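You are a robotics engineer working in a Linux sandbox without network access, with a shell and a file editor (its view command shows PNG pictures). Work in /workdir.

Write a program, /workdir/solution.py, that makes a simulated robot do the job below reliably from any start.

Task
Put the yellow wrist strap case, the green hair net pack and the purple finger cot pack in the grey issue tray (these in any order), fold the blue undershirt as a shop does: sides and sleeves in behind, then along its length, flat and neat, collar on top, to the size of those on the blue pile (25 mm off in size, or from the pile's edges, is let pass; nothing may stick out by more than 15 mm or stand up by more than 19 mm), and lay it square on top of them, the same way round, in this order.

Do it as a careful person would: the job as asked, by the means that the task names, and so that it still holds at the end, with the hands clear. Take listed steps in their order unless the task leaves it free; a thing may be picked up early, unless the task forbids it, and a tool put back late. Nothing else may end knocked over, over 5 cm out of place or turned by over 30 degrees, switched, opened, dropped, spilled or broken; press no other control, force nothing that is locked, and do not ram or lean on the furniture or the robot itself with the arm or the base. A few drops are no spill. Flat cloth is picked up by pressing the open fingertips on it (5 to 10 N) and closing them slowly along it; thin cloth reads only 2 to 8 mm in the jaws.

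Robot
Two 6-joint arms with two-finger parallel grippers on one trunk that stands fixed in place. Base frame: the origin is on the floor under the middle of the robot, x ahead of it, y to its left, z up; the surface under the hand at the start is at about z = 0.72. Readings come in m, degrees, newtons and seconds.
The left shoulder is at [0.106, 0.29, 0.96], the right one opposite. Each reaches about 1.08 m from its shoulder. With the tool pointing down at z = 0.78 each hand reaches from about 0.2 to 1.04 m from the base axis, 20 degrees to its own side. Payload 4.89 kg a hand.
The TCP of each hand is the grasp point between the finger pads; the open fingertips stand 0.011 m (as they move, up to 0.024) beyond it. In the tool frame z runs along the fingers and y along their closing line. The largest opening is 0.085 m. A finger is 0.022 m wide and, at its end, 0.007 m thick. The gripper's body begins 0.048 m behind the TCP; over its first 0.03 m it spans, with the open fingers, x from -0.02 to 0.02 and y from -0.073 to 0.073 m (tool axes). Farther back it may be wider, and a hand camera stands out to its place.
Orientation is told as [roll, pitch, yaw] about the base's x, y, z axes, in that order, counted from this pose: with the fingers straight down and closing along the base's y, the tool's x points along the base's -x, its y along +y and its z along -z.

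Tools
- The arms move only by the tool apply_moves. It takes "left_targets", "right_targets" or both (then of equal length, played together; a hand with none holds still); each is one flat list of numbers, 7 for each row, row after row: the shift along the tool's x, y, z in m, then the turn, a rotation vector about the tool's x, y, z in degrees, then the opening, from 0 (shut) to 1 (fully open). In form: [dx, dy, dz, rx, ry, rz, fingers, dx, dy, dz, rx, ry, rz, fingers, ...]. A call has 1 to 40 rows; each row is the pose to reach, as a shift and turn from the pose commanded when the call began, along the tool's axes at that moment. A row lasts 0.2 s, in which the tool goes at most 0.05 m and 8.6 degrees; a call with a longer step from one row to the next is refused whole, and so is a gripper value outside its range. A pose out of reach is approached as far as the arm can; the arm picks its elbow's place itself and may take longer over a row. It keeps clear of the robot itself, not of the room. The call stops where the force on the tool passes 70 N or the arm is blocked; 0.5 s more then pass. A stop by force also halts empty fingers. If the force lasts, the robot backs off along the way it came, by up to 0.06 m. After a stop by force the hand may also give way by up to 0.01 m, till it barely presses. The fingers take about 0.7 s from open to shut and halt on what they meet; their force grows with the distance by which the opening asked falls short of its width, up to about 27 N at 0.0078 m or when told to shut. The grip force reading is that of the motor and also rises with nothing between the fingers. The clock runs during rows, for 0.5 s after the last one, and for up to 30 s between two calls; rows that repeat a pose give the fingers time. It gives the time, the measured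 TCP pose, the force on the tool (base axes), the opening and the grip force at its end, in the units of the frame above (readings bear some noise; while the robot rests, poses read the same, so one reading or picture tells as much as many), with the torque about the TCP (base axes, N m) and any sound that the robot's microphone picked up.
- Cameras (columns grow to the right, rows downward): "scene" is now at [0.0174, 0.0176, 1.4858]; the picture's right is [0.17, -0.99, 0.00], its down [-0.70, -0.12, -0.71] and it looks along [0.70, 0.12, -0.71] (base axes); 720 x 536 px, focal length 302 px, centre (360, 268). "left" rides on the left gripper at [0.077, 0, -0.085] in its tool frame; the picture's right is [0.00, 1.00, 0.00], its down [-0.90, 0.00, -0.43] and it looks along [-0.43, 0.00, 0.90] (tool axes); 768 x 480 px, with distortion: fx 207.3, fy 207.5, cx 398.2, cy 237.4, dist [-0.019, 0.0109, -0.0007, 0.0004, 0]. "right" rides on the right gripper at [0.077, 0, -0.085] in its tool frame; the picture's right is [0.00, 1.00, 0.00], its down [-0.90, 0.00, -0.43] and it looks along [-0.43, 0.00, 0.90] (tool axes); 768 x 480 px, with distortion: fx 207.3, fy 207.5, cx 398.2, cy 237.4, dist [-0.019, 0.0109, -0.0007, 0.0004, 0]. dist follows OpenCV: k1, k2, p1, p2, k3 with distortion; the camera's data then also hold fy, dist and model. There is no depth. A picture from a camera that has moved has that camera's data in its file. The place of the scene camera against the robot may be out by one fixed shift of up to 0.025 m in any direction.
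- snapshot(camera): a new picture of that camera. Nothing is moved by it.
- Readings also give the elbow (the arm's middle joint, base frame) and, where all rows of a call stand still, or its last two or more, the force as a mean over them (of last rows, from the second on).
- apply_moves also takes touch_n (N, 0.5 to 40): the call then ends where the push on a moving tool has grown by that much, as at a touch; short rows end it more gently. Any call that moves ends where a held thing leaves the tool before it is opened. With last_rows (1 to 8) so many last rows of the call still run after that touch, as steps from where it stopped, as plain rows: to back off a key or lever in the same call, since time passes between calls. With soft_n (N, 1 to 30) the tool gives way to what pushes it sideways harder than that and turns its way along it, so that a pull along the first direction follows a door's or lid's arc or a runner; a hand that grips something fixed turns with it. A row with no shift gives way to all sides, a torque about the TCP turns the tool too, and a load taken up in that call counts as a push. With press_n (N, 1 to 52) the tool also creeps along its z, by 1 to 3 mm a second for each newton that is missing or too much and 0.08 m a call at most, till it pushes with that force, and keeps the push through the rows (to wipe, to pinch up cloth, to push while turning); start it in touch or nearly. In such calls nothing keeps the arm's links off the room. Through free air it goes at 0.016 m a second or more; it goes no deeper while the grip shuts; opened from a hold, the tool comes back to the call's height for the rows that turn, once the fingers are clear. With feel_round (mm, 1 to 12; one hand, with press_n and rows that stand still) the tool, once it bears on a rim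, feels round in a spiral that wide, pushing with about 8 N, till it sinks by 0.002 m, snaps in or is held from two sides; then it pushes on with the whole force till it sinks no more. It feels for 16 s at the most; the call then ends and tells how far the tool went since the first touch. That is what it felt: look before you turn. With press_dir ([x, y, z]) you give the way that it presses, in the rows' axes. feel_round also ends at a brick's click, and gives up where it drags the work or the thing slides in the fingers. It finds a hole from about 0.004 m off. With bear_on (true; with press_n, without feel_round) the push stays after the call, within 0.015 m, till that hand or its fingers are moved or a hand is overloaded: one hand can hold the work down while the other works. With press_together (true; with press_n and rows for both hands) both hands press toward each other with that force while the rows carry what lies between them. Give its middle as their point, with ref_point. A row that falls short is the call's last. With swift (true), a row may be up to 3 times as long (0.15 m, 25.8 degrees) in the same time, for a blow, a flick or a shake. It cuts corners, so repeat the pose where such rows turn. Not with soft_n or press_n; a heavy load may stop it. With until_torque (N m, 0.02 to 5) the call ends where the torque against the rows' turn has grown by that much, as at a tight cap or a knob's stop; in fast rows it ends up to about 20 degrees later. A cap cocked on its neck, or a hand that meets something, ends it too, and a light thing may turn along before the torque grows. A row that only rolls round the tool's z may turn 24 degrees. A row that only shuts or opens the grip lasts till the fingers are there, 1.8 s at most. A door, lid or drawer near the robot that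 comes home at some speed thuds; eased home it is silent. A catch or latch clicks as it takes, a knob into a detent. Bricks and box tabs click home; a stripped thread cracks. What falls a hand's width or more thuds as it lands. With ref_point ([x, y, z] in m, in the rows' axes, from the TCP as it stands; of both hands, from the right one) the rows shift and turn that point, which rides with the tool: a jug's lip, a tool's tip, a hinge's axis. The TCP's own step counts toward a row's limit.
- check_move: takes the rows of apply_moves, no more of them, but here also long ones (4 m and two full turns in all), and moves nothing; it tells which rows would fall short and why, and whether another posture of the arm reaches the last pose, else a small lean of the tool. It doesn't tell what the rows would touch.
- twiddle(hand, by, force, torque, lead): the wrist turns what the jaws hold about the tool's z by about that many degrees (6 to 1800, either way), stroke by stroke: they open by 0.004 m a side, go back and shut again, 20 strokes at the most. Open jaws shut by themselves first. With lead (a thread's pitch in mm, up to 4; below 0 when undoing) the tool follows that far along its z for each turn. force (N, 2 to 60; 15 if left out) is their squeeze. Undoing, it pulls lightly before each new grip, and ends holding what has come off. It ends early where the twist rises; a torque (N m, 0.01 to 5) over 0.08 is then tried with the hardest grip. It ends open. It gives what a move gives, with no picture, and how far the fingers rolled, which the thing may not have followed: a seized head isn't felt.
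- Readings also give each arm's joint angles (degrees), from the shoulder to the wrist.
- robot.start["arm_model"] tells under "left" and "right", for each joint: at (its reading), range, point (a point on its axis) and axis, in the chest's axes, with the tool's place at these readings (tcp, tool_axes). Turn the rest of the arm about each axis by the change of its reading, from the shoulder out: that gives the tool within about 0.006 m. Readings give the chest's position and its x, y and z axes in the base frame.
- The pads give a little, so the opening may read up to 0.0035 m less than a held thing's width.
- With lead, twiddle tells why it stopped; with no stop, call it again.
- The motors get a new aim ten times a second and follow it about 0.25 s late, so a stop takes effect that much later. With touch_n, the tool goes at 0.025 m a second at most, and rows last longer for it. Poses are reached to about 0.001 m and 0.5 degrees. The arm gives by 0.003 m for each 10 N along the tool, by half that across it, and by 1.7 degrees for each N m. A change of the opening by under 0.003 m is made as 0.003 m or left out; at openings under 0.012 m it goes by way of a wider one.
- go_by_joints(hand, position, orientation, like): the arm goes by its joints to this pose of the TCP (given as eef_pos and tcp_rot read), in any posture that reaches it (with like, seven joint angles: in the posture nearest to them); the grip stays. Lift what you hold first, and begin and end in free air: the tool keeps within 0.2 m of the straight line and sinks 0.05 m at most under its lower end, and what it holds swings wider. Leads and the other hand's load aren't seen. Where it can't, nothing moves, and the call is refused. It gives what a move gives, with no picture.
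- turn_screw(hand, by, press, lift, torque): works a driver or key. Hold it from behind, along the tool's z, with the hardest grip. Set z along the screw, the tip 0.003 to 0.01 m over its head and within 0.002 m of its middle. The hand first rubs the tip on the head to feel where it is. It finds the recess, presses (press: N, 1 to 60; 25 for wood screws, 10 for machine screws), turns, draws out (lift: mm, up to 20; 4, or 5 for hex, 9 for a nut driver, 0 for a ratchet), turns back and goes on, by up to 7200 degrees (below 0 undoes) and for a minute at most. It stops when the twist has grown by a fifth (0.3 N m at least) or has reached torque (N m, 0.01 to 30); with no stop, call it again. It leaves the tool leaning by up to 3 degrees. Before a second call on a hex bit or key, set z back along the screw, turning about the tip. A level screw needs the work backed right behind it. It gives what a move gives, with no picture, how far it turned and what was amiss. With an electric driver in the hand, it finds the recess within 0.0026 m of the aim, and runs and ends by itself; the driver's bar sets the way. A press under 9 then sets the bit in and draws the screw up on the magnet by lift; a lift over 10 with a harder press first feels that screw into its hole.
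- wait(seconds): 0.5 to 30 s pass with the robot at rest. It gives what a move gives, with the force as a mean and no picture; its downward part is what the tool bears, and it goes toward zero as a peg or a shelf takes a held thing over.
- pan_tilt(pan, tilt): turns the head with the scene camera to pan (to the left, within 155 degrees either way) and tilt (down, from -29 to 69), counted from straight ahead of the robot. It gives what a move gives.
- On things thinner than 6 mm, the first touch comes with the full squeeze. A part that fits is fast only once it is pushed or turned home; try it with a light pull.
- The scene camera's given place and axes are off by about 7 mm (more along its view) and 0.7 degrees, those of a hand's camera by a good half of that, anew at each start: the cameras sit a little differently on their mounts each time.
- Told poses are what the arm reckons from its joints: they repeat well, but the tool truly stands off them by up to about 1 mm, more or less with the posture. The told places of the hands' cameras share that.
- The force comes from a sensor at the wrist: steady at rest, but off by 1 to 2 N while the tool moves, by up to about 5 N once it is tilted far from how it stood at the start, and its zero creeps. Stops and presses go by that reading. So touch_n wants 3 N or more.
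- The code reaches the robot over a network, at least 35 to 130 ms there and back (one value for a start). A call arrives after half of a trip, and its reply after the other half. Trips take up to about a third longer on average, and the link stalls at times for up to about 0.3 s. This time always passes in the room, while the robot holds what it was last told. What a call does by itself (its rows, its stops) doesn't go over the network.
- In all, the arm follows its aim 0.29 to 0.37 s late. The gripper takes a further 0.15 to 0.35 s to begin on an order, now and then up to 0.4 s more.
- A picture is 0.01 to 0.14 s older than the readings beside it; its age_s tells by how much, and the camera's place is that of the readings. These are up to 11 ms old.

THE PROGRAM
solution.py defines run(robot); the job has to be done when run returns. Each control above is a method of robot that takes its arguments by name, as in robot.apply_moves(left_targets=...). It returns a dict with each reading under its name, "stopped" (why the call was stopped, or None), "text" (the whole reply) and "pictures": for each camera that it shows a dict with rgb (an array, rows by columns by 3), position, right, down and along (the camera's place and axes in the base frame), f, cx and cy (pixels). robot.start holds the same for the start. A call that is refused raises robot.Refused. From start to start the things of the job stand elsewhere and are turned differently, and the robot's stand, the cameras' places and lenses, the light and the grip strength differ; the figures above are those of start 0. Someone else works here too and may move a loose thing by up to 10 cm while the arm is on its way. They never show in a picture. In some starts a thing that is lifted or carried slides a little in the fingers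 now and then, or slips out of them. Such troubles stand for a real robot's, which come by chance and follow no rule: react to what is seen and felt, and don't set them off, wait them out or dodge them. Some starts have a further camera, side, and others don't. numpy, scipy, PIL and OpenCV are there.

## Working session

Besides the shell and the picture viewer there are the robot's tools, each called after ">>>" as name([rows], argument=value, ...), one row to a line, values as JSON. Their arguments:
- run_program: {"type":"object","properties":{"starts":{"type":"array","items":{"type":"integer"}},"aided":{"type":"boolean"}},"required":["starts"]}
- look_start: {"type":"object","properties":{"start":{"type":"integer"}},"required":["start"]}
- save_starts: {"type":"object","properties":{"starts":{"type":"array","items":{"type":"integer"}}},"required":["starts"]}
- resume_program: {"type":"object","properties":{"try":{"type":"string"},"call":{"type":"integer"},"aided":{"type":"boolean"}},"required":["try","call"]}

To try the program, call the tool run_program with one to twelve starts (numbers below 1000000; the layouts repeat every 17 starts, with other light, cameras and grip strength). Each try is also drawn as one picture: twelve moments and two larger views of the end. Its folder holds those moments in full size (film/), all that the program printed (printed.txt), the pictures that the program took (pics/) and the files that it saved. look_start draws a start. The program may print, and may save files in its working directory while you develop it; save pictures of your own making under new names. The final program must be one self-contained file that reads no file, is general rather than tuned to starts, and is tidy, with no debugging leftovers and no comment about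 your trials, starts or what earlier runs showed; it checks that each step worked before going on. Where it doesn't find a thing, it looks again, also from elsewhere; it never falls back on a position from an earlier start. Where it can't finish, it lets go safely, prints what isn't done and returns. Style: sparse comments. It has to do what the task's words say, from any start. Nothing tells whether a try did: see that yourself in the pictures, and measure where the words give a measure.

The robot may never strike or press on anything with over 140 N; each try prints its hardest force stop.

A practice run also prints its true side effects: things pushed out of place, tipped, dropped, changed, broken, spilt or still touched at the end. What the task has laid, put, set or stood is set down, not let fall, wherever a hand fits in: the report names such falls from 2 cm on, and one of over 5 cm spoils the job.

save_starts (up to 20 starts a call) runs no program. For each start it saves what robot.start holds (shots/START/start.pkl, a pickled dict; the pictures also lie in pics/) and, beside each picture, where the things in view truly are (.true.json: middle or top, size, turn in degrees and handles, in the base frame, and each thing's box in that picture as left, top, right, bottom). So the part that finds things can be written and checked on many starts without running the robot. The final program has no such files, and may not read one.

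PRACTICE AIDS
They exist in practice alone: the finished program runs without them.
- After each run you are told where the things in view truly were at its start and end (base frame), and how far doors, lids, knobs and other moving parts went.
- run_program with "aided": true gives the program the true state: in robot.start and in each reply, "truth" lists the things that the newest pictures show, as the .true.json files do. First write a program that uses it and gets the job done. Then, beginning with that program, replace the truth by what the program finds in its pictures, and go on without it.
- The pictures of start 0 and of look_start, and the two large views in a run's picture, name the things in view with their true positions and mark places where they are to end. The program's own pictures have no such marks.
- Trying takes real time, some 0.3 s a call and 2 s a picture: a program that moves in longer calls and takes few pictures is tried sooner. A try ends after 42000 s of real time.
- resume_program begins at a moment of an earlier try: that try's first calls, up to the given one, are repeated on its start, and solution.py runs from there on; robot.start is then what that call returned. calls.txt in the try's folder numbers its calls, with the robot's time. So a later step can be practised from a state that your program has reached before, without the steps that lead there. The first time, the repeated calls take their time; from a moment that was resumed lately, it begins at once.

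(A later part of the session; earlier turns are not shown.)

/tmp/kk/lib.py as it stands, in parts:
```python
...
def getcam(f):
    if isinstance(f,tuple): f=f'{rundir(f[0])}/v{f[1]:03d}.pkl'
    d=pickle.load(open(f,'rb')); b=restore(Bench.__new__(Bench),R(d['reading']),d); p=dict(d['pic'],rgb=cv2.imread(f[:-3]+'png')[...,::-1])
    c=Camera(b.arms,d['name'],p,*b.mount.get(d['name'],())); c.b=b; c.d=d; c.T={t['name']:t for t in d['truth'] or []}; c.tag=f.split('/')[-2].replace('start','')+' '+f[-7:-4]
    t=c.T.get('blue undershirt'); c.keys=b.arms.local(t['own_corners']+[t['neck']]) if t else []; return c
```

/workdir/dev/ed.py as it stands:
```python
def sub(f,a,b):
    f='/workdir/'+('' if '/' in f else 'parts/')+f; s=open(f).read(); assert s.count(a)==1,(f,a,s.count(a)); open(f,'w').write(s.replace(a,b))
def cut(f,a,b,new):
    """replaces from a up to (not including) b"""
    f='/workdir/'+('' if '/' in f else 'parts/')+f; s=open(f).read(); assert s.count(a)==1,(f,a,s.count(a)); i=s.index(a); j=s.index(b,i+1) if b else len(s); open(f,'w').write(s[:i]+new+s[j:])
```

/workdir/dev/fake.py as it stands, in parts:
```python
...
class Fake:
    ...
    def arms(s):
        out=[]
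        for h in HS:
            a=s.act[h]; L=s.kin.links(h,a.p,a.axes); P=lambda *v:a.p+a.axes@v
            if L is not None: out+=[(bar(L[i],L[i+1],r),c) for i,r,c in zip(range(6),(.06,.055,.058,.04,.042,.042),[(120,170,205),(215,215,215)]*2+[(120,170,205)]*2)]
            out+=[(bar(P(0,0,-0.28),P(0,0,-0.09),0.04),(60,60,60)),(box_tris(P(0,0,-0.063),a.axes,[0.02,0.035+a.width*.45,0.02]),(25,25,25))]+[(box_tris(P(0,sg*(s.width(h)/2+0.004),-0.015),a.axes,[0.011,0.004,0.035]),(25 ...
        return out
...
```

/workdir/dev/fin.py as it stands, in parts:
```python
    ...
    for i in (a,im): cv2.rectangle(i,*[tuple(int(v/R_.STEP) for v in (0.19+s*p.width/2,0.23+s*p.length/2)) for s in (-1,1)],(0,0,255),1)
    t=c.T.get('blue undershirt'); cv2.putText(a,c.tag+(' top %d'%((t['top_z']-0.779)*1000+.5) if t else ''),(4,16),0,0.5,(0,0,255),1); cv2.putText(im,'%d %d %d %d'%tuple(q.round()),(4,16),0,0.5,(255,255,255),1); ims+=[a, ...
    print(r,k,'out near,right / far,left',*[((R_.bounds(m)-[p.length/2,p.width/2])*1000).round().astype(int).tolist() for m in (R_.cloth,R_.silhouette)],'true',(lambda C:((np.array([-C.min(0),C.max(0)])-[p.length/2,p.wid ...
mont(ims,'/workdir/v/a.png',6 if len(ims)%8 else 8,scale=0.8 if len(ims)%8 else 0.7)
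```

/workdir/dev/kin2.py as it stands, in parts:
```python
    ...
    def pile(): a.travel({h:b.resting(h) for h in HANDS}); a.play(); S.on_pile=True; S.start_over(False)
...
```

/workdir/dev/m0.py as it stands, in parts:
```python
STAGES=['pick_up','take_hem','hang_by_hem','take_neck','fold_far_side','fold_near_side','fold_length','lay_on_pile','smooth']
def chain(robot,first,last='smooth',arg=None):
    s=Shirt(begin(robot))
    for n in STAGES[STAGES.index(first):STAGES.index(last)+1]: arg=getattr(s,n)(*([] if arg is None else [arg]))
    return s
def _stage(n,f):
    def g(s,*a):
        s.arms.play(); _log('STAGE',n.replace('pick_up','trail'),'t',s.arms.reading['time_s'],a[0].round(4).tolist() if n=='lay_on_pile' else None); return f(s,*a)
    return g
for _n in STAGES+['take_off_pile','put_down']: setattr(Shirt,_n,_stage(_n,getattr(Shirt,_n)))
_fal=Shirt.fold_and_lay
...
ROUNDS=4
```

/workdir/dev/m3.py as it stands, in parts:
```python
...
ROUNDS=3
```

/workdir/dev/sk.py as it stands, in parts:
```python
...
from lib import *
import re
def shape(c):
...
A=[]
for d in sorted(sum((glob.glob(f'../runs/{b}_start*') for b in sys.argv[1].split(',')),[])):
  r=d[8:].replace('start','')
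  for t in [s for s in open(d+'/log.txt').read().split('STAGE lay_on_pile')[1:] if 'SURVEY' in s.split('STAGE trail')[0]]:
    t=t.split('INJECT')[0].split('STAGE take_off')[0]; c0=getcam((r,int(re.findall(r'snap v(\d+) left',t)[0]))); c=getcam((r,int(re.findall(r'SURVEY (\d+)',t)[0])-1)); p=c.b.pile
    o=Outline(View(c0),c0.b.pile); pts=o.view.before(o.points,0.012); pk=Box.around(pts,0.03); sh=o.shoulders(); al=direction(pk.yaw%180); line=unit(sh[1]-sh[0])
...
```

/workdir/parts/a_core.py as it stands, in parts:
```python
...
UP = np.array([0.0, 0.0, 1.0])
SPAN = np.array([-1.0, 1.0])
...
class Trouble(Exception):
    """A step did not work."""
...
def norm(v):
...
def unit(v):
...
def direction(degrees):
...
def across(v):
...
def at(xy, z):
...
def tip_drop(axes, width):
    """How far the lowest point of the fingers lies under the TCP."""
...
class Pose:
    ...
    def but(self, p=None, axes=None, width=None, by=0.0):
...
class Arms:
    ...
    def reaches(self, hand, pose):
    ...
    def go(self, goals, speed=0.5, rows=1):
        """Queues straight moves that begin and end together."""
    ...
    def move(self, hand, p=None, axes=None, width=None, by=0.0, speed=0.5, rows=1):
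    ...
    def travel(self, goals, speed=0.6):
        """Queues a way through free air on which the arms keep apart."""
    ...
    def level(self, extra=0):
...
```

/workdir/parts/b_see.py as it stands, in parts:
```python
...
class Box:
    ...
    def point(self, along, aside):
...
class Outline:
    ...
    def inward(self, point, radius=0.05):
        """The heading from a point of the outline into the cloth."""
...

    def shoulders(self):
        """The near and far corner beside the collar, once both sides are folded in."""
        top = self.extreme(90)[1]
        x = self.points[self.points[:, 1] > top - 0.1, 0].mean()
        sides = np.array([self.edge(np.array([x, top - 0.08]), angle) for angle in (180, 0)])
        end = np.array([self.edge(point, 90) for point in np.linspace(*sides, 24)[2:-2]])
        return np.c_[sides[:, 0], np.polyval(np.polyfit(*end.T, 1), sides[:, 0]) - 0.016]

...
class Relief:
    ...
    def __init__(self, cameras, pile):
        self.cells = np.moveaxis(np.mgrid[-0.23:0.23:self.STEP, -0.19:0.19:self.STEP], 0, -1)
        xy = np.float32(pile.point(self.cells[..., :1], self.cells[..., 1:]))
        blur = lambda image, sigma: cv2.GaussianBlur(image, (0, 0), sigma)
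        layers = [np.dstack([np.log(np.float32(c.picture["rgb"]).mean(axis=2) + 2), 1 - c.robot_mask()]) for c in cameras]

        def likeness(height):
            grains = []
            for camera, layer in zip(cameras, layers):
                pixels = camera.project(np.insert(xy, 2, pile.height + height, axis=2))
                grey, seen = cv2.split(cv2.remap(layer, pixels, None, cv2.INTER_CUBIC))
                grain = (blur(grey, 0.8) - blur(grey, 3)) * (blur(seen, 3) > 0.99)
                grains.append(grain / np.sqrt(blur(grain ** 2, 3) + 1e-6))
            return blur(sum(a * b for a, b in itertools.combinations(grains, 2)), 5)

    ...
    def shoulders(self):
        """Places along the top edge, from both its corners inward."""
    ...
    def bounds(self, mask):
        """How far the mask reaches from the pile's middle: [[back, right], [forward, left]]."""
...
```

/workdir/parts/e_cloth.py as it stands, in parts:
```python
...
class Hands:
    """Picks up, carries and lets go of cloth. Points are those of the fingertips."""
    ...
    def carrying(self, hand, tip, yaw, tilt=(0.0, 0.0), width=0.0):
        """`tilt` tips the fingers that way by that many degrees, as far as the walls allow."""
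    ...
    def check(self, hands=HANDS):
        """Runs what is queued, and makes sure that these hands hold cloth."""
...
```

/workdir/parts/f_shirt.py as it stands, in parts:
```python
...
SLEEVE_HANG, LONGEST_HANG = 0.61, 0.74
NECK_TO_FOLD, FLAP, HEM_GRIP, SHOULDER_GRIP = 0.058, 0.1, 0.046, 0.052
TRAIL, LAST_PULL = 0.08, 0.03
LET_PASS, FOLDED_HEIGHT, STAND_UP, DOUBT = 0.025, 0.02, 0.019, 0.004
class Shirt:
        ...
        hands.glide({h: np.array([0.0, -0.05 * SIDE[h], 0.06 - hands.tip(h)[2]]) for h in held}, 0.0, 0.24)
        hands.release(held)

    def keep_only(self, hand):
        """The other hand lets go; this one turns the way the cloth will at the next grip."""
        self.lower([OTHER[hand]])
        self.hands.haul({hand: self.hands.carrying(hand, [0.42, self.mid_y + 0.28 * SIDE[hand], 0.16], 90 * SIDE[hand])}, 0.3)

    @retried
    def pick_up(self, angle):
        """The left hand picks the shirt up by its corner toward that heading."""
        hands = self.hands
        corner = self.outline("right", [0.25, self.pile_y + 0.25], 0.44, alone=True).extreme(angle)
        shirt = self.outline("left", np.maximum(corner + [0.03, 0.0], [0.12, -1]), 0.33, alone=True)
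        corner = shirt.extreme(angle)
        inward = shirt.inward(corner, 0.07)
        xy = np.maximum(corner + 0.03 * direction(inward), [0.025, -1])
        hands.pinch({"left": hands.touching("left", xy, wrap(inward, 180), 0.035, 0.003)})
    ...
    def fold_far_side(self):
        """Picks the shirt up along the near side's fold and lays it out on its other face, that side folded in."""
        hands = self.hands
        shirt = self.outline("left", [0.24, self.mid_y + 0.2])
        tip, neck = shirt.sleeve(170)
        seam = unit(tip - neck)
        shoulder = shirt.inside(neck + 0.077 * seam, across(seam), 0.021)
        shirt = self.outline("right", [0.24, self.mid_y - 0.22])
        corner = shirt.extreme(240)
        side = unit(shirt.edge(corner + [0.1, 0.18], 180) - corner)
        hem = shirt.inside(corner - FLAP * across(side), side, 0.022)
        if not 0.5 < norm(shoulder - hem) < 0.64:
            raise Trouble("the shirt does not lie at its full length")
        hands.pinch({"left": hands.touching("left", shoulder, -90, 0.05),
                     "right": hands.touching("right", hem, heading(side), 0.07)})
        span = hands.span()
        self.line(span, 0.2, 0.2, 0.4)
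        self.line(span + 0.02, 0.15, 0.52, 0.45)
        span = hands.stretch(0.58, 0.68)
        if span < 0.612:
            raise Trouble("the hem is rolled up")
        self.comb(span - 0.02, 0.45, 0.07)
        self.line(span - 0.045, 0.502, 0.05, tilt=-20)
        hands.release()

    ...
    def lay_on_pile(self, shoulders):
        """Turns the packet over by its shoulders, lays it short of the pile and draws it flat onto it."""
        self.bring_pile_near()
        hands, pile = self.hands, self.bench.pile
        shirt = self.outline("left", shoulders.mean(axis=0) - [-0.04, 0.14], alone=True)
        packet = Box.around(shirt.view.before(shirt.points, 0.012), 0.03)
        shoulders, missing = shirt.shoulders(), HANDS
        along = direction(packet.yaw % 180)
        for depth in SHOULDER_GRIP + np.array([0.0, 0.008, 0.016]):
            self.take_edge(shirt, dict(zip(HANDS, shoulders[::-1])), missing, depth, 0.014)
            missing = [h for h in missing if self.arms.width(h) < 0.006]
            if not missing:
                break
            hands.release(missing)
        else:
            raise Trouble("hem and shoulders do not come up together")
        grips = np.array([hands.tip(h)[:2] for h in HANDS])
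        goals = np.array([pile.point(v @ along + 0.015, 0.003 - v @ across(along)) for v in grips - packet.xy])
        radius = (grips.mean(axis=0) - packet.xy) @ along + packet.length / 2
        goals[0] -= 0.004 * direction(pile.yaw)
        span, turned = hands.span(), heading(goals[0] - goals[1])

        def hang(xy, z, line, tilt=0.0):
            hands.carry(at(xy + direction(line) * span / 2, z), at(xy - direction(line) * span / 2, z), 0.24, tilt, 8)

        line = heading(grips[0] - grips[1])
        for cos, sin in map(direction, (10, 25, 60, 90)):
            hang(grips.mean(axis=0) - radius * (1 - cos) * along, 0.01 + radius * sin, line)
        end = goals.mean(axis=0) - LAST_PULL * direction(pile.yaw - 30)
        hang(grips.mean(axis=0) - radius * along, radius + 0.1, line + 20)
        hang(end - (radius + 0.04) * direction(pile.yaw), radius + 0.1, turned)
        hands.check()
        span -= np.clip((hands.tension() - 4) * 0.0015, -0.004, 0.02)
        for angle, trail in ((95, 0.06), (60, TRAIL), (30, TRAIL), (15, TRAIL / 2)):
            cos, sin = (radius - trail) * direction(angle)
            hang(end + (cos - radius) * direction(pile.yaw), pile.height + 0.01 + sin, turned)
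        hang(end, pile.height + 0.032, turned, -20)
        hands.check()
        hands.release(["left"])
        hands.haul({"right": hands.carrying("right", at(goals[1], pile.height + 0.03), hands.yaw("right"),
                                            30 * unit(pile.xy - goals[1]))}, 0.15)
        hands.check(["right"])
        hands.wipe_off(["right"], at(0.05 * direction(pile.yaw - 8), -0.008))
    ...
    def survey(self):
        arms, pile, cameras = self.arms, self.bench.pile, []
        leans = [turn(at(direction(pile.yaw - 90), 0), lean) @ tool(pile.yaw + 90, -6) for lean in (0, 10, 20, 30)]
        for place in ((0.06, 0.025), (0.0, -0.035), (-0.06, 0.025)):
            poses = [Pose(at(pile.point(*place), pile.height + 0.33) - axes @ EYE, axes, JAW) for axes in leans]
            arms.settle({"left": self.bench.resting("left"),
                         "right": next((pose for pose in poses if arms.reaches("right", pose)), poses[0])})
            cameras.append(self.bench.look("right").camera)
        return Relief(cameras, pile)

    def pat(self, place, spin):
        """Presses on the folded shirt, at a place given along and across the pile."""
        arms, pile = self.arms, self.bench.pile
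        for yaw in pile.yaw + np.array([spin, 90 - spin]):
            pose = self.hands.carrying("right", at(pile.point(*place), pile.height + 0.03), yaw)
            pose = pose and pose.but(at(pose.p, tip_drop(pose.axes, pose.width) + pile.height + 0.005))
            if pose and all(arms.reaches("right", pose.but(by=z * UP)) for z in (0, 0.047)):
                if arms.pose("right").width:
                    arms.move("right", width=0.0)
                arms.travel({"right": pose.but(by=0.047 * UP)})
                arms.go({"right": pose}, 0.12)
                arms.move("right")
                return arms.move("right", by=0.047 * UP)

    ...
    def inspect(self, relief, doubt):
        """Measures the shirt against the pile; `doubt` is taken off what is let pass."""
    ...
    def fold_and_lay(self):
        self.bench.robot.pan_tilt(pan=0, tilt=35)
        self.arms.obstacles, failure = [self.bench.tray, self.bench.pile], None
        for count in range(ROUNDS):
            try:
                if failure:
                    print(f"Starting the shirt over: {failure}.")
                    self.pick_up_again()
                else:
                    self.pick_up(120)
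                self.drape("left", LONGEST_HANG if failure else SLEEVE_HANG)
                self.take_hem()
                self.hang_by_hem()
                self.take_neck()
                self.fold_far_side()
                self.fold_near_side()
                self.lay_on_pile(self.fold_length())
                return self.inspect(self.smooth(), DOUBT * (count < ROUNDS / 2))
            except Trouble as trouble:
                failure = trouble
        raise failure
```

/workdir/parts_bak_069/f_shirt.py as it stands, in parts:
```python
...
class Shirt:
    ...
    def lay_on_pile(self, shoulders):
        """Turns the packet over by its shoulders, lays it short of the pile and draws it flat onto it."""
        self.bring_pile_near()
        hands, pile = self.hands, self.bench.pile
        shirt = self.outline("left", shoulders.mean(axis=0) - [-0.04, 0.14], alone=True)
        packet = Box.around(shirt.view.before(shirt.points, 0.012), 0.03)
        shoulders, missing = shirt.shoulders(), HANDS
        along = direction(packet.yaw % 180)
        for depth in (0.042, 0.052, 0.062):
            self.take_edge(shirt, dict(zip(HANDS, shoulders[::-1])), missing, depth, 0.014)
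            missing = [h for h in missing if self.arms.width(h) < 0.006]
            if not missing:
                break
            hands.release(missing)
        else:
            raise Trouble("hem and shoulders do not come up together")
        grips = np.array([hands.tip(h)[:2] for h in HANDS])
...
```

View /workdir/v/a.png

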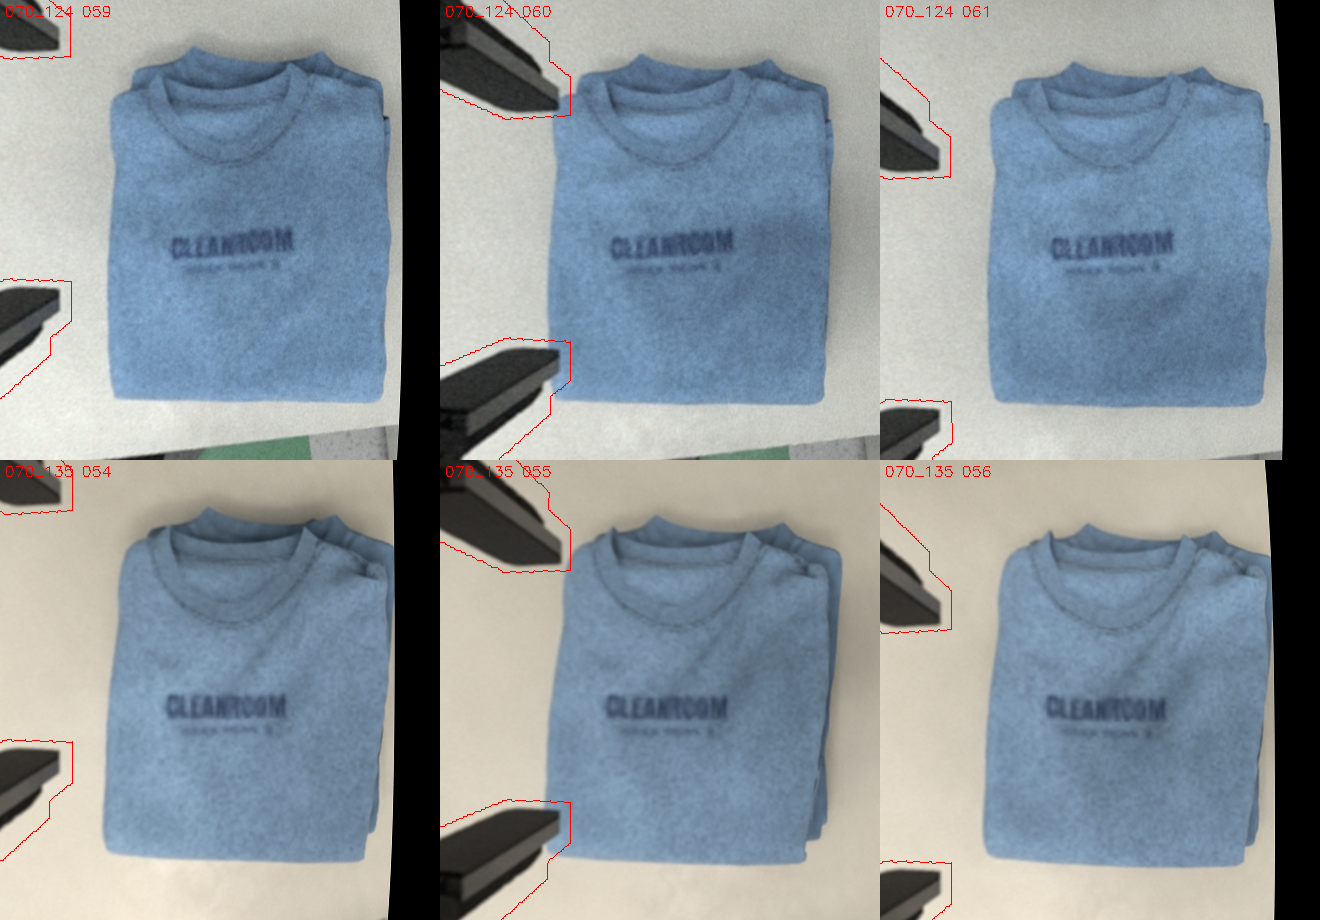

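```bash
cd /workdir/dev && cat > x6.py <<'E'
from lib import *
import re
exec(open('sk.py').read().split('A=[]')[0].split('import re')[1])
A=[]
for d in sorted(sum((glob.glob(f'../runs/{b}_start*') for b in sys.argv[1].split(',')),[])):
  r=d[8:].replace('start','')
  for t in [s for s in open(d+'/log.txt').read().split('STAGE lay_on_pile')[1:] if 'SURVEY' in s.split('STAGE trail')[0]]:
    c=getcam((r,int(re.findall(r'SURVEY (\d+)',t)[0])-1)); p=c.b.pile; C,N=shape(c); F=np.array([direction(p.yaw),direction(p.yaw+90)]).T; C=(C-p.xy)@F*1000
    if norm(C[0]-C[1])<250 or abs(C[0,0]-C[1,0])>60: continue
    H=Hands(c.b.arms); Z=[(H.carrying('left',at(p.point(x,0.125),z),p.yaw+90) or H.carrying('left',at(p.point(x-.02,0.135),z),p.yaw+90)).axes[:2,2]@F for x,z in((0.09,0.09),(-0.1,0.26),(-0.22,0.29))]
    A.append([C[:2,1].mean(),int(r[:3])>=70,p.yaw,*np.ravel(Z),p.xy[0],p.xy[1]])
A=np.array(A,float); print(len(A),A.mean(0).round(2),A.std(0).round(2))
for cols in ([1],[1,2],[1,3],[1,4],[1,5],[1,6],[1,7],[1,8],[1,9],[1,10],[1,2,9],[1,2,10]):
    X=np.c_[np.ones(len(A)),A[:,cols]]; k=np.linalg.lstsq(X,A[:,0],rcond=None)[0]; print(cols,k.round(2),(A[:,0]-X@k).std().round(1))
E
python x6.py 067,068,070; python sp.py 067,068,070 | tail -12 | cut -c1-400
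```

```text
37 [-3.46  0.41 -1.21  0.49 -0.32  0.14 -0.16  0.04 -0.08  0.25 -0.41] [14.08  0.49 12.74  0.12  0.12  0.04  0.12  0.04  0.12  0.06  0.05]
[1] [-8.76 13.07] 12.5
[1, 2] [-9.88 14.15 -0.57] 10.2
[1, 3] [-35.96  13.81  55.21] 10.8
[1, 4] [ 9.24 14.55 57.51] 10.6
[1, 5] [   8.3    13.88 -125.07] 11.4
[1, 6] [ 0.34 14.84 62.51] 10.0
[1, 7] [  -3.02   13.97 -172.11] 10.1
[1, 8] [-4.3  14.66 64.11] 10.1
[1, 9] [  0.98  12.46 -38.06] 12.3
[1, 10] [ 36.4   14.52 112.04] 11.2
[1, 2, 9] [-13.65  14.43  -0.59  14.55] 10.2
[1, 2, 10] [ 6.88 14.5  -0.48 41.13] 10.1
70_119 T 647 3N 4.0/3.2 | H 505 3N 2.0/2.8 | N 684 2N 3.6/2.8 | F 644 3N 5.2/4.4 | T 759 2N 2.0/2.4~ | H 475 3N 2.0/2.8 | N 676 3N 4.0/2.8 | F 646 3N 4.4/6.8 | T 758 2N 4.0/4.0~ | T 704 1N 3.6/3.6 | H 487 3N 2.8/2.8 | N 679 2N 3.2/2.8 | F 643 3N 4.4/7.2
70_121 T 653 3N 6.5/3.0 | H 507 3N 1.9/3.0 | N 679 3N 3.4/3.0 | F 643 3N 4.6/4.9
70_122 T 651 2N 6.1/3.0 | H 483 2N 2.3/3.0 | N 686 3N 2.7/3.0 | F 638 3N 4.9/4.6
70_123 T 634 2N 4.9/3.2 | H 468 2N 2.4/3.5 | N 657 2N 3.5/3.5 | F 644 2N 3.8/3.8
70_124 T 646 2N 7.1/3.7 | H 489 2N 2.5/2.8 | N 664 2N 3.7/2.8 | F 643 3N 5.3/4.0 | T 539 2N 4.3/2.8 | T 540 3N 3.7/3.7 | T 512 2N 3.7/3.1 | T 533 3N 3.7/3.1 | T 505 2N 3.7/2.8 | T 535 4N 3.7/2.8 | T 487 1N 3.7/3.1 | T 523 3N 3.7/3.1
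70_126 T 641 2N 5.1/4.1 | H 490 2N 2.4/2.7 | N 662 2N 2.7/2.7 | F 639 2N 3.2/4.3 | T 736 2N 4.3/3.5 | T 736 2N 3.2/3.5 | H 490 2N 2.7/2.7 | N 667 1N 3.2/2.7 | F 643 3N 4.1/5.1
70_128 T 637 2N 6.5/4.1 | H 504 3N 2.4/2.9 | N 674 2N 3.1/2.9 | F 637 3N 3.6/4.3 | T 758 3N 2.9/3.6~ | T 622 3N 2.4/3.1 | T 656 2N 2.4/4.1 | T 520 2N 3.1/4.1 | T 538 3N 3.1/4.1 | T 692 2N 3.1/2.4 | T 703 0N 0.0/3.1!
70_129 T 609 2N 4.0/4.0 | H 456 2N 4.8/3.6 | N 670 1N 3.2/3.6 | F 641 3N 5.6/6.0 | T 715 2N 4.4/3.2 | H 474 2N 3.2/3.2 | N 653 2N 4.0/3.2 | F 629 2N 3.6/4.0
70_130 T 639 2N 6.0/6.0 | H 485 2N 2.3/3.2 | N 672 2N 3.7/3.2 | F 629 3N 4.4/4.4 | T 760 2N 3.2/3.2~ | H 414 1N 3.2/3.7 | N 664 2N 3.7/3.7 | F 641 3N 4.4/4.4
70_131 T 650 2N 4.7/3.9 | H 498 2N 2.3/2.3 | N 686 2N 3.5/2.3 | F 643 3N 3.9/3.9
70_134 T 621 2N 4.5/4.5 | H 480 2N 2.0/3.1 | N 665 3N 3.6/3.1 | F 613 3N 3.6/7.3
70_135 T 643 2N 4.6/5.3 | H 497 2N 1.9/2.7 | N 670 3N 3.0/2.7 | F 635 3N 4.2/4.6
```

```bash
cd /workdir/dev && for d in ../runs/070_*; do grep -A12 "STAGE take_off_pile" $d/log.txt | grep -o "|r .* w0.00[0-9]*" | grep -o "w0.00[0-9]*" | paste -sd' ' | sed "s/^/${d:17} /"; done; cat rd.py | head -30; python rd.py 070_124,070_135,070_128 1 3 8 0.5
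```

```text
119 w0.0052 w0.004 w0.004 w0.0036 w0.0036 w0.0036
121 
122 
123 
124 w0.0047 w0.004 w0.004
126 w0.0057 w0.0051 w0.0051
128 w0.0048 w0.0043 w0.0041
129 w0.0044 w0.004 w0.004
130 w0.0064 w0.0039 w0.0037
131 
134 
135 w0.0019 w0.0019 w0.0019
"""rd.py run [first round] [last round] [cols] [scale]: the snaps of each round, keys named"""
from lib import *
import re
A=sys.argv[2:]+['']*4; ims=[]; cols=int(A[2] or 6); NM=['H1','H2','S2','S1','N']
for r in sys.argv[1].split(','):
  rounds=open(rundir(r)+'/log.txt').read().split('STAGE trail')[1:]
  for i,t in list(enumerate(rounds))[int(A[0] or 0):int(A[1] or 99)+1]:
    st='trail'; n=0
    for l in t.split('\n'):
        if l.startswith('STAGE'): st=l.split()[1]
        m=re.match(r'  snap v(\d+)',l)
        if st in('fold_length','put_down'): break
        if not m: continue
        n+=1
        if n==1: continue
        c=getcam((r,int(m.group(1)))); y=c.b.pile.corners()[:,1].max(); a=c.b.arms; held=''
        for h in HANDS:
            if 0.0008<a.width(h)<0.015 and len(c.keys):
                q=a.measured(h); d=np.linalg.norm(c.keys-q.p-0.02*q.axes[:,2],axis=1); held+=' %s=%s%+d'%(h[0],NM[d.argmin()],d.min()*100)
        v=View(c,x=(-0.06,0.56),y=(y-0.05,y+0.85)); im=show(v,[],f'{c.tag} r{i} {st}\n{held}')
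        for p,nm in zip(c.keys,NM):
            q=(v.behind(p[:2],min(p[2],0.2))-v.corner)/v.step; u=(int(im.shape[1]-q[1]),int(im.shape[0]-q[0])); cv2.circle(im,u,3,(0,0,255),-1); cv2.putText(im,nm,(u[0]+4,u[1]-3),0,0.5,(0,0,200),1)
        ims.append(im)
mont(ims,'/workdir/v/b.png',cols,scale=float(A[3] or 0.7))
```

View /workdir/v/b.png

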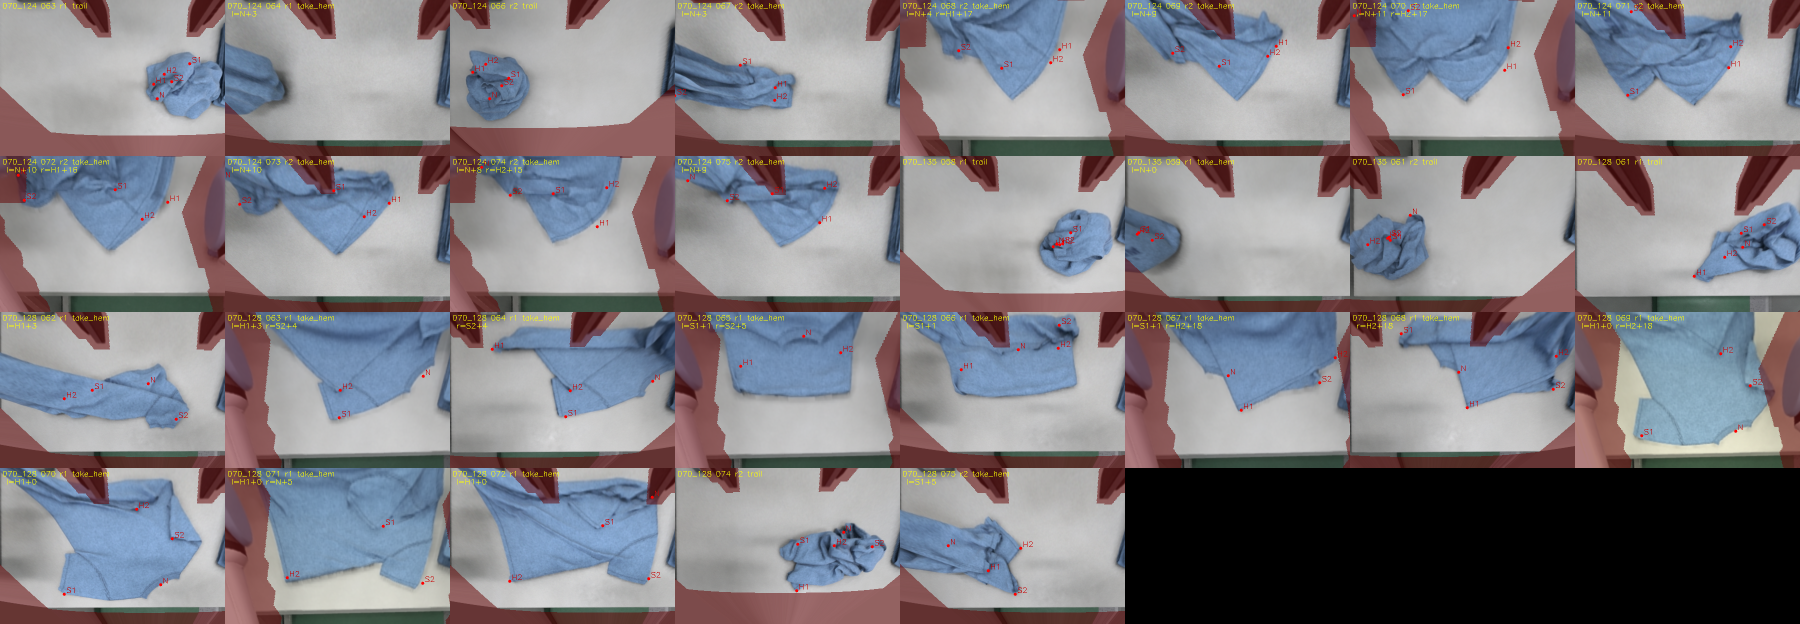

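```bash
cd /workdir/dev && cat > x5.py <<'E'
from ed import *
F='f_shirt.py'
sub(F,'NECK_TO_FOLD, FLAP, HEM_GRIP, SHOULDER_GRIP = 0.058, 0.1, 0.046, 0.052','NECK_TO_FOLD, FLAP, HEM_GRIP = 0.051, 0.092, 0.036')
sub(F,'neck + 0.077 * seam','neck + 0.086 * seam')
sub(F,'TRAIL, LAST_PULL = 0.08, 0.03','TRAIL, LAST_PULL = 0.08, 0.024')
sub(F,'for depth in SHOULDER_GRIP + np.array([0.0, 0.008, 0.016]):','for depth in (0.042, 0.052, 0.062):')
sub(F,'pile.point(v @ along + 0.015, 0.003 - v @ across(along))','pile.point(v @ along + 0.016, -v @ across(along))')
sub(F,'goals[0] -= 0.004 * direction(pile.yaw)','goals[0] -= 0.01 * direction(pile.yaw)')
sub(F,'''radius + 0.1, turned)
        hands.check()
''','''radius + 0.1, turned)
        self.arms.level(5)
        hands.check()
        turned += 11 * self.arms.pose("left").axes[:2, 2] @ direction(pile.yaw + 90)  # a leaning hand swings the fold aside
''')
sub(F,'((0.06, 0.025), (0.0, -0.035), (-0.06, 0.025))','((0.06, 0.025), (0.0, -0.025), (-0.06, 0.025))')
sub(F,'pile.height + 0.33) - axes','pile.height + 0.34) - axes')
sub(F,'''    def pat(self, place, spin):
        """Presses on the folded shirt, at a place given along and across the pile."""''','''    def pat(self, place, spin=90, stroke=(0.0, 0.0)):
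        """Presses on the folded shirt and strokes it; place and stroke are given along and across the pile."""''')
cut(F,'''        for yaw in pile.yaw + np.array([spin, 90 - spin]):''','''    @retried
    def take_off_pile''','''        way, lift = at(pile.point(*stroke) - pile.xy, 0), 0.047 * UP
        for yaw in pile.yaw + np.array([spin, 90 - spin]):
            pose = self.hands.carrying("right", at(pile.point(*place), pile.height + 0.03) + way, yaw)
            pose = pose and pose.but(at(pose.p - way, tip_drop(pose.axes, pose.width) + pile.height + 0.006))
            if pose and all(arms.reaches("right", pose.but(by=by)) for by in (lift, 0, way, way + lift)):
                if arms.pose("right").width:
                    arms.move("right", width=0.0)
                arms.travel({"right": pose.but(by=lift)})
                arms.go({"right": pose}, 0.12)
                if way.any():
                    arms.move("right")
                    arms.move("right", by=way, speed=0.06)
                arms.move("right")
                return arms.move("right", by=lift)

    def smooth(self, relief):
        """Strokes the shoulders out to the pile's corners, and pats down what stands up."""
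        for _ in range(2):
            strokes = relief.shortfalls()
            if strokes:
                for place, stroke in strokes:
                    self.pat(place, stroke=stroke)
                relief = self.survey()
        seams = relief.seams()
        for limit in (0.029, 0.031, 0.035):
            lumps = sorted(relief.lumps(limit)[:6], key=heading)
            if not lumps + seams:
                break
            for place in lumps:
                self.pat(place, 90 * (relief.half - np.abs(place)).argmin())
            for place in seams:
                self.pat(place)
            relief, seams = self.survey(), []
        return relief

    def finish(self, doubt):
        """Smooths the shirt and measures it against the pile; `doubt` is taken off what is let pass."""
        relief = self.survey()
        if not relief.printed:
            raise Trouble("the collar is not on top")
        if relief.overhang() > LET_PASS - doubt:
            raise Trouble("the folded shirt hangs over the pile's edge")
        relief = self.smooth(relief)
        edges = relief.edges(relief.cloth)
        edges[0, 0] += FOLDED_HEIGHT / 4  # the fold bulges out beyond the top face
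        if np.abs(edges.sum(axis=0)).max() > LET_PASS - 3 * doubt:
            raise Trouble("the folded shirt is not of the pile's size")
        if np.abs(edges).max() > LET_PASS - doubt or relief.overhang() > LET_PASS:
            raise Trouble("the folded shirt does not match the pile's edges")
        if relief.lumps(FOLDED_HEIGHT + STAND_UP - doubt):
            raise Trouble("the folded shirt does not lie flat")

''')
sub(F,'self.inspect(self.smooth(), DOUBT * (count < ROUNDS / 2))','self.finish(DOUBT * (count < ROUNDS / 2))')
B='b_see.py'
sub(B,'''            return blur(sum(a * b for a, b in itertools.combinations(grains, 2)), 5)''','''            return blur(sum(a * b for a, b in itertools.combinations(grains, 2)) * (grains[1] != 0), 5)''')
sub(B,'''        xy = np.float32(pile.point(self.cells[..., :1], self.cells[..., 1:]))
''','''        self.half = np.array([pile.length, pile.width]) / 2
        xy = np.float32(pile.point(self.cells[..., :1], self.cells[..., 1:]))
''')
cut(B,'''    def shoulders(self):
        """Places along''',None,'''    def corner(self, side):
        cells = self.cells[self.cloth]
        return cells[(cells @ [1, side]).argmax()]

    def top_edge(self, mask, aside):
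        return self.cells[mask & (np.abs(self.cells[..., 1] - aside) < 0.008), 0].max(initial=0.1)

    def seams(self):
        """Places along the shoulder seams, from both corners inward."""
        asides = [self.corner(side)[1] - side * depth for side in SPAN for depth in (0.004, 0.026, 0.048)]
        return [np.array([self.top_edge(self.cloth, aside) - 0.011, aside]) for aside in asides]

    def shortfalls(self):
        """For each shoulder that lies short of the pile's corner, a place on it and the stroke that draws it there."""
        strokes = []
        for side in SPAN:
            corner = self.corner(side)
            aside = corner[1] - 0.022 * side
            top = self.top_edge(self.cloth, aside)
            goal = max(self.half[0], self.top_edge(self.silhouette, aside)) - 0.004
            short = np.clip([goal - top, self.half[1] - 0.002 - side * corner[1]], 0, [0.022, 0.012])
            if norm(short) > 0.007:
                strokes.append((np.array([top - 0.02, aside]), (short + 0.003 * unit(short)) * [1, side]))
        return strokes

    def edges(self, mask):
        """How far the mask reaches beyond the pile's edges: [[near, right], [far, left]]."""
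        return np.percentile(self.cells[mask], (0.3, 99.7), axis=0) * SPAN[:, None] - self.half

    def overhang(self):
        return self.edges(self.silhouette).max()
''')
sub('dev/m0.py',"'lay_on_pile','smooth']","'lay_on_pile','finish']")
sub('dev/m0.py',"n.replace('pick_up','trail')","n.replace('pick_up','trail').replace('finish','smooth')")
sub('dev/fin.py',"(R_.bounds(m)-[p.length/2,p.width/2])","R_.edges(m)")
sub('dev/fin.py',"    t=c.T.get('blue undershirt'); cv2.putText(a","""    px=lambda q:(int((0.19-q[1])/R_.STEP),int((0.23-q[0])/R_.STEP))
    for q_,w in R_.shortfalls(): cv2.arrowedLine(a,px(q_),px(q_+w),(0,255,255),1)
    for q_ in R_.seams(): cv2.circle(a,px(q_),2,(0,255,0),-1)
    t=c.T.get('blue undershirt'); cv2.putText(a""")
cut('dev/m3.py','_fal2=',None,'ROUNDS=1\n')
E
python x5.py; python fin.py 070_124,070_135,070_128,070_123,068_105,068_106,068_107,068_109,068_110,068_112,067_104,067_93 0 | cut -c1-12,38-; ROUTE=a python kin.py
```

```text
070_124 52 o[[8, 7], [-11, 2]] [[13, 9], [5, 12]] true [[6, -2], [-27, 6]] 1.1s
070_135 49 o[[6, -1], [-14, 20]] [[14, 7], [3, 31]] true [[8, -8], [-20, 25]] 0.9s
070_128 49 o[[13, -2], [-22, 18]] [[22, 1], [-6, 28]] true [[17, 0], [-26, 28]] 1.0s
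070_123 58 o[[0, 8], [-12, -2]] [[7, 12], [0, 4]] true [[3, 9], [-22, -7]] 0.9s
068_105 58 o[[-24, 14], [1, -3]] [[-5, 22], [6, 3]] true [[-11, 17], [-5, 0]] 1.0s
068_106 53 o[[-10, 10], [-4, 5]] [[-5, 13], [5, 11]] true [[-21, 3], [-14, 7]] 0.9s
068_107 49 o[[-12, 0], [-7, 2]] [[-4, 7], [-1, 12]] true [[-19, 1], [-12, 10]] 0.9s
068_109 49 o[[-7, 4], [-7, -4]] [[6, 17], [0, 1]] true [[-2, 15], [-17, -7]] 1.0s
068_110 51 o[[-10, 1], [-5, -4]] [[-1, 24], [1, 5]] true [[-11, 24], [-5, 2]] 1.0s
068_112 54 o[[-18, 2], [17, -7]] [[-9, 23], [26, -2]] true [[-21, 23], [12, -6]] 1.0s
067_104 53 o[[-11, 7], [-1, -9]] [[-4, 13], [7, 0]] true [[-20, 11], [-10, -10]] 1.0s
067_93 49 ou[-11, -7], [-1, -4]] [[-4, 12], [5, 7]] true [[-10, 4], [-8, -3]] 1.0s
```

View /workdir/v/a.png

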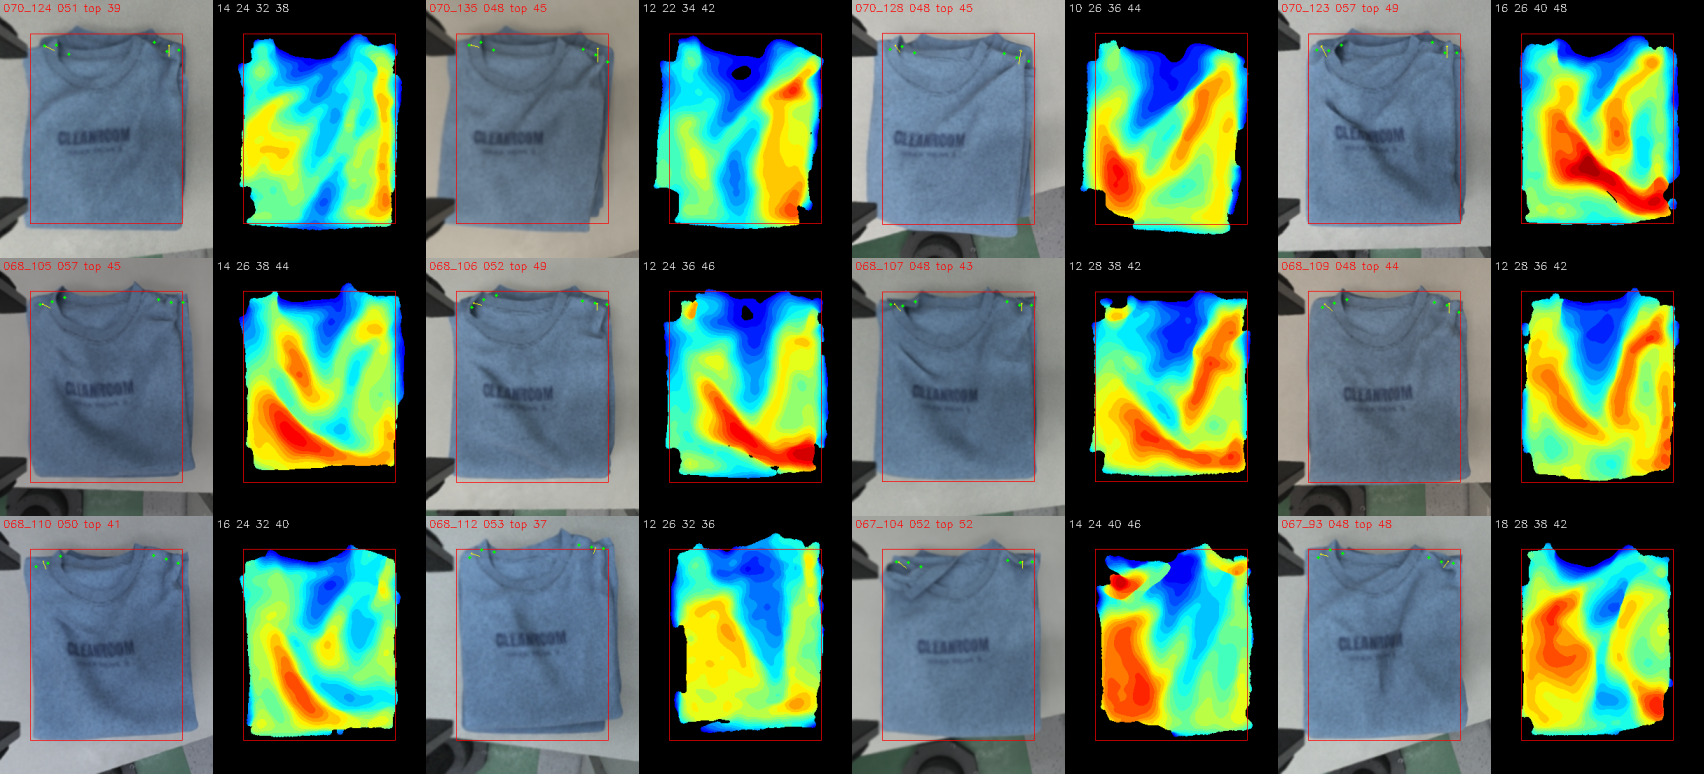

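```bash
cd /workdir && cat mk.sh && sh mk.sh m0 m1 m3 && wc -l solution.py parts/*.py && python -c "import ast;ast.parse(open('solution.py').read())"
```

```text
(cat parts/?_*.py parts/dbg.py; python dev/states.py; for n in "$@"; do cat dev/$n.py; done) > solution.py; python -m py_compile solution.py
  1953 solution.py
   323 parts/a_core.py
   426 parts/b_see.py
   345 parts/d_bench.py
    65 parts/dbg.py
   244 parts/e_cloth.py
   453 parts/f_shirt.py
    62 parts/g_run.py
  3871 total
```

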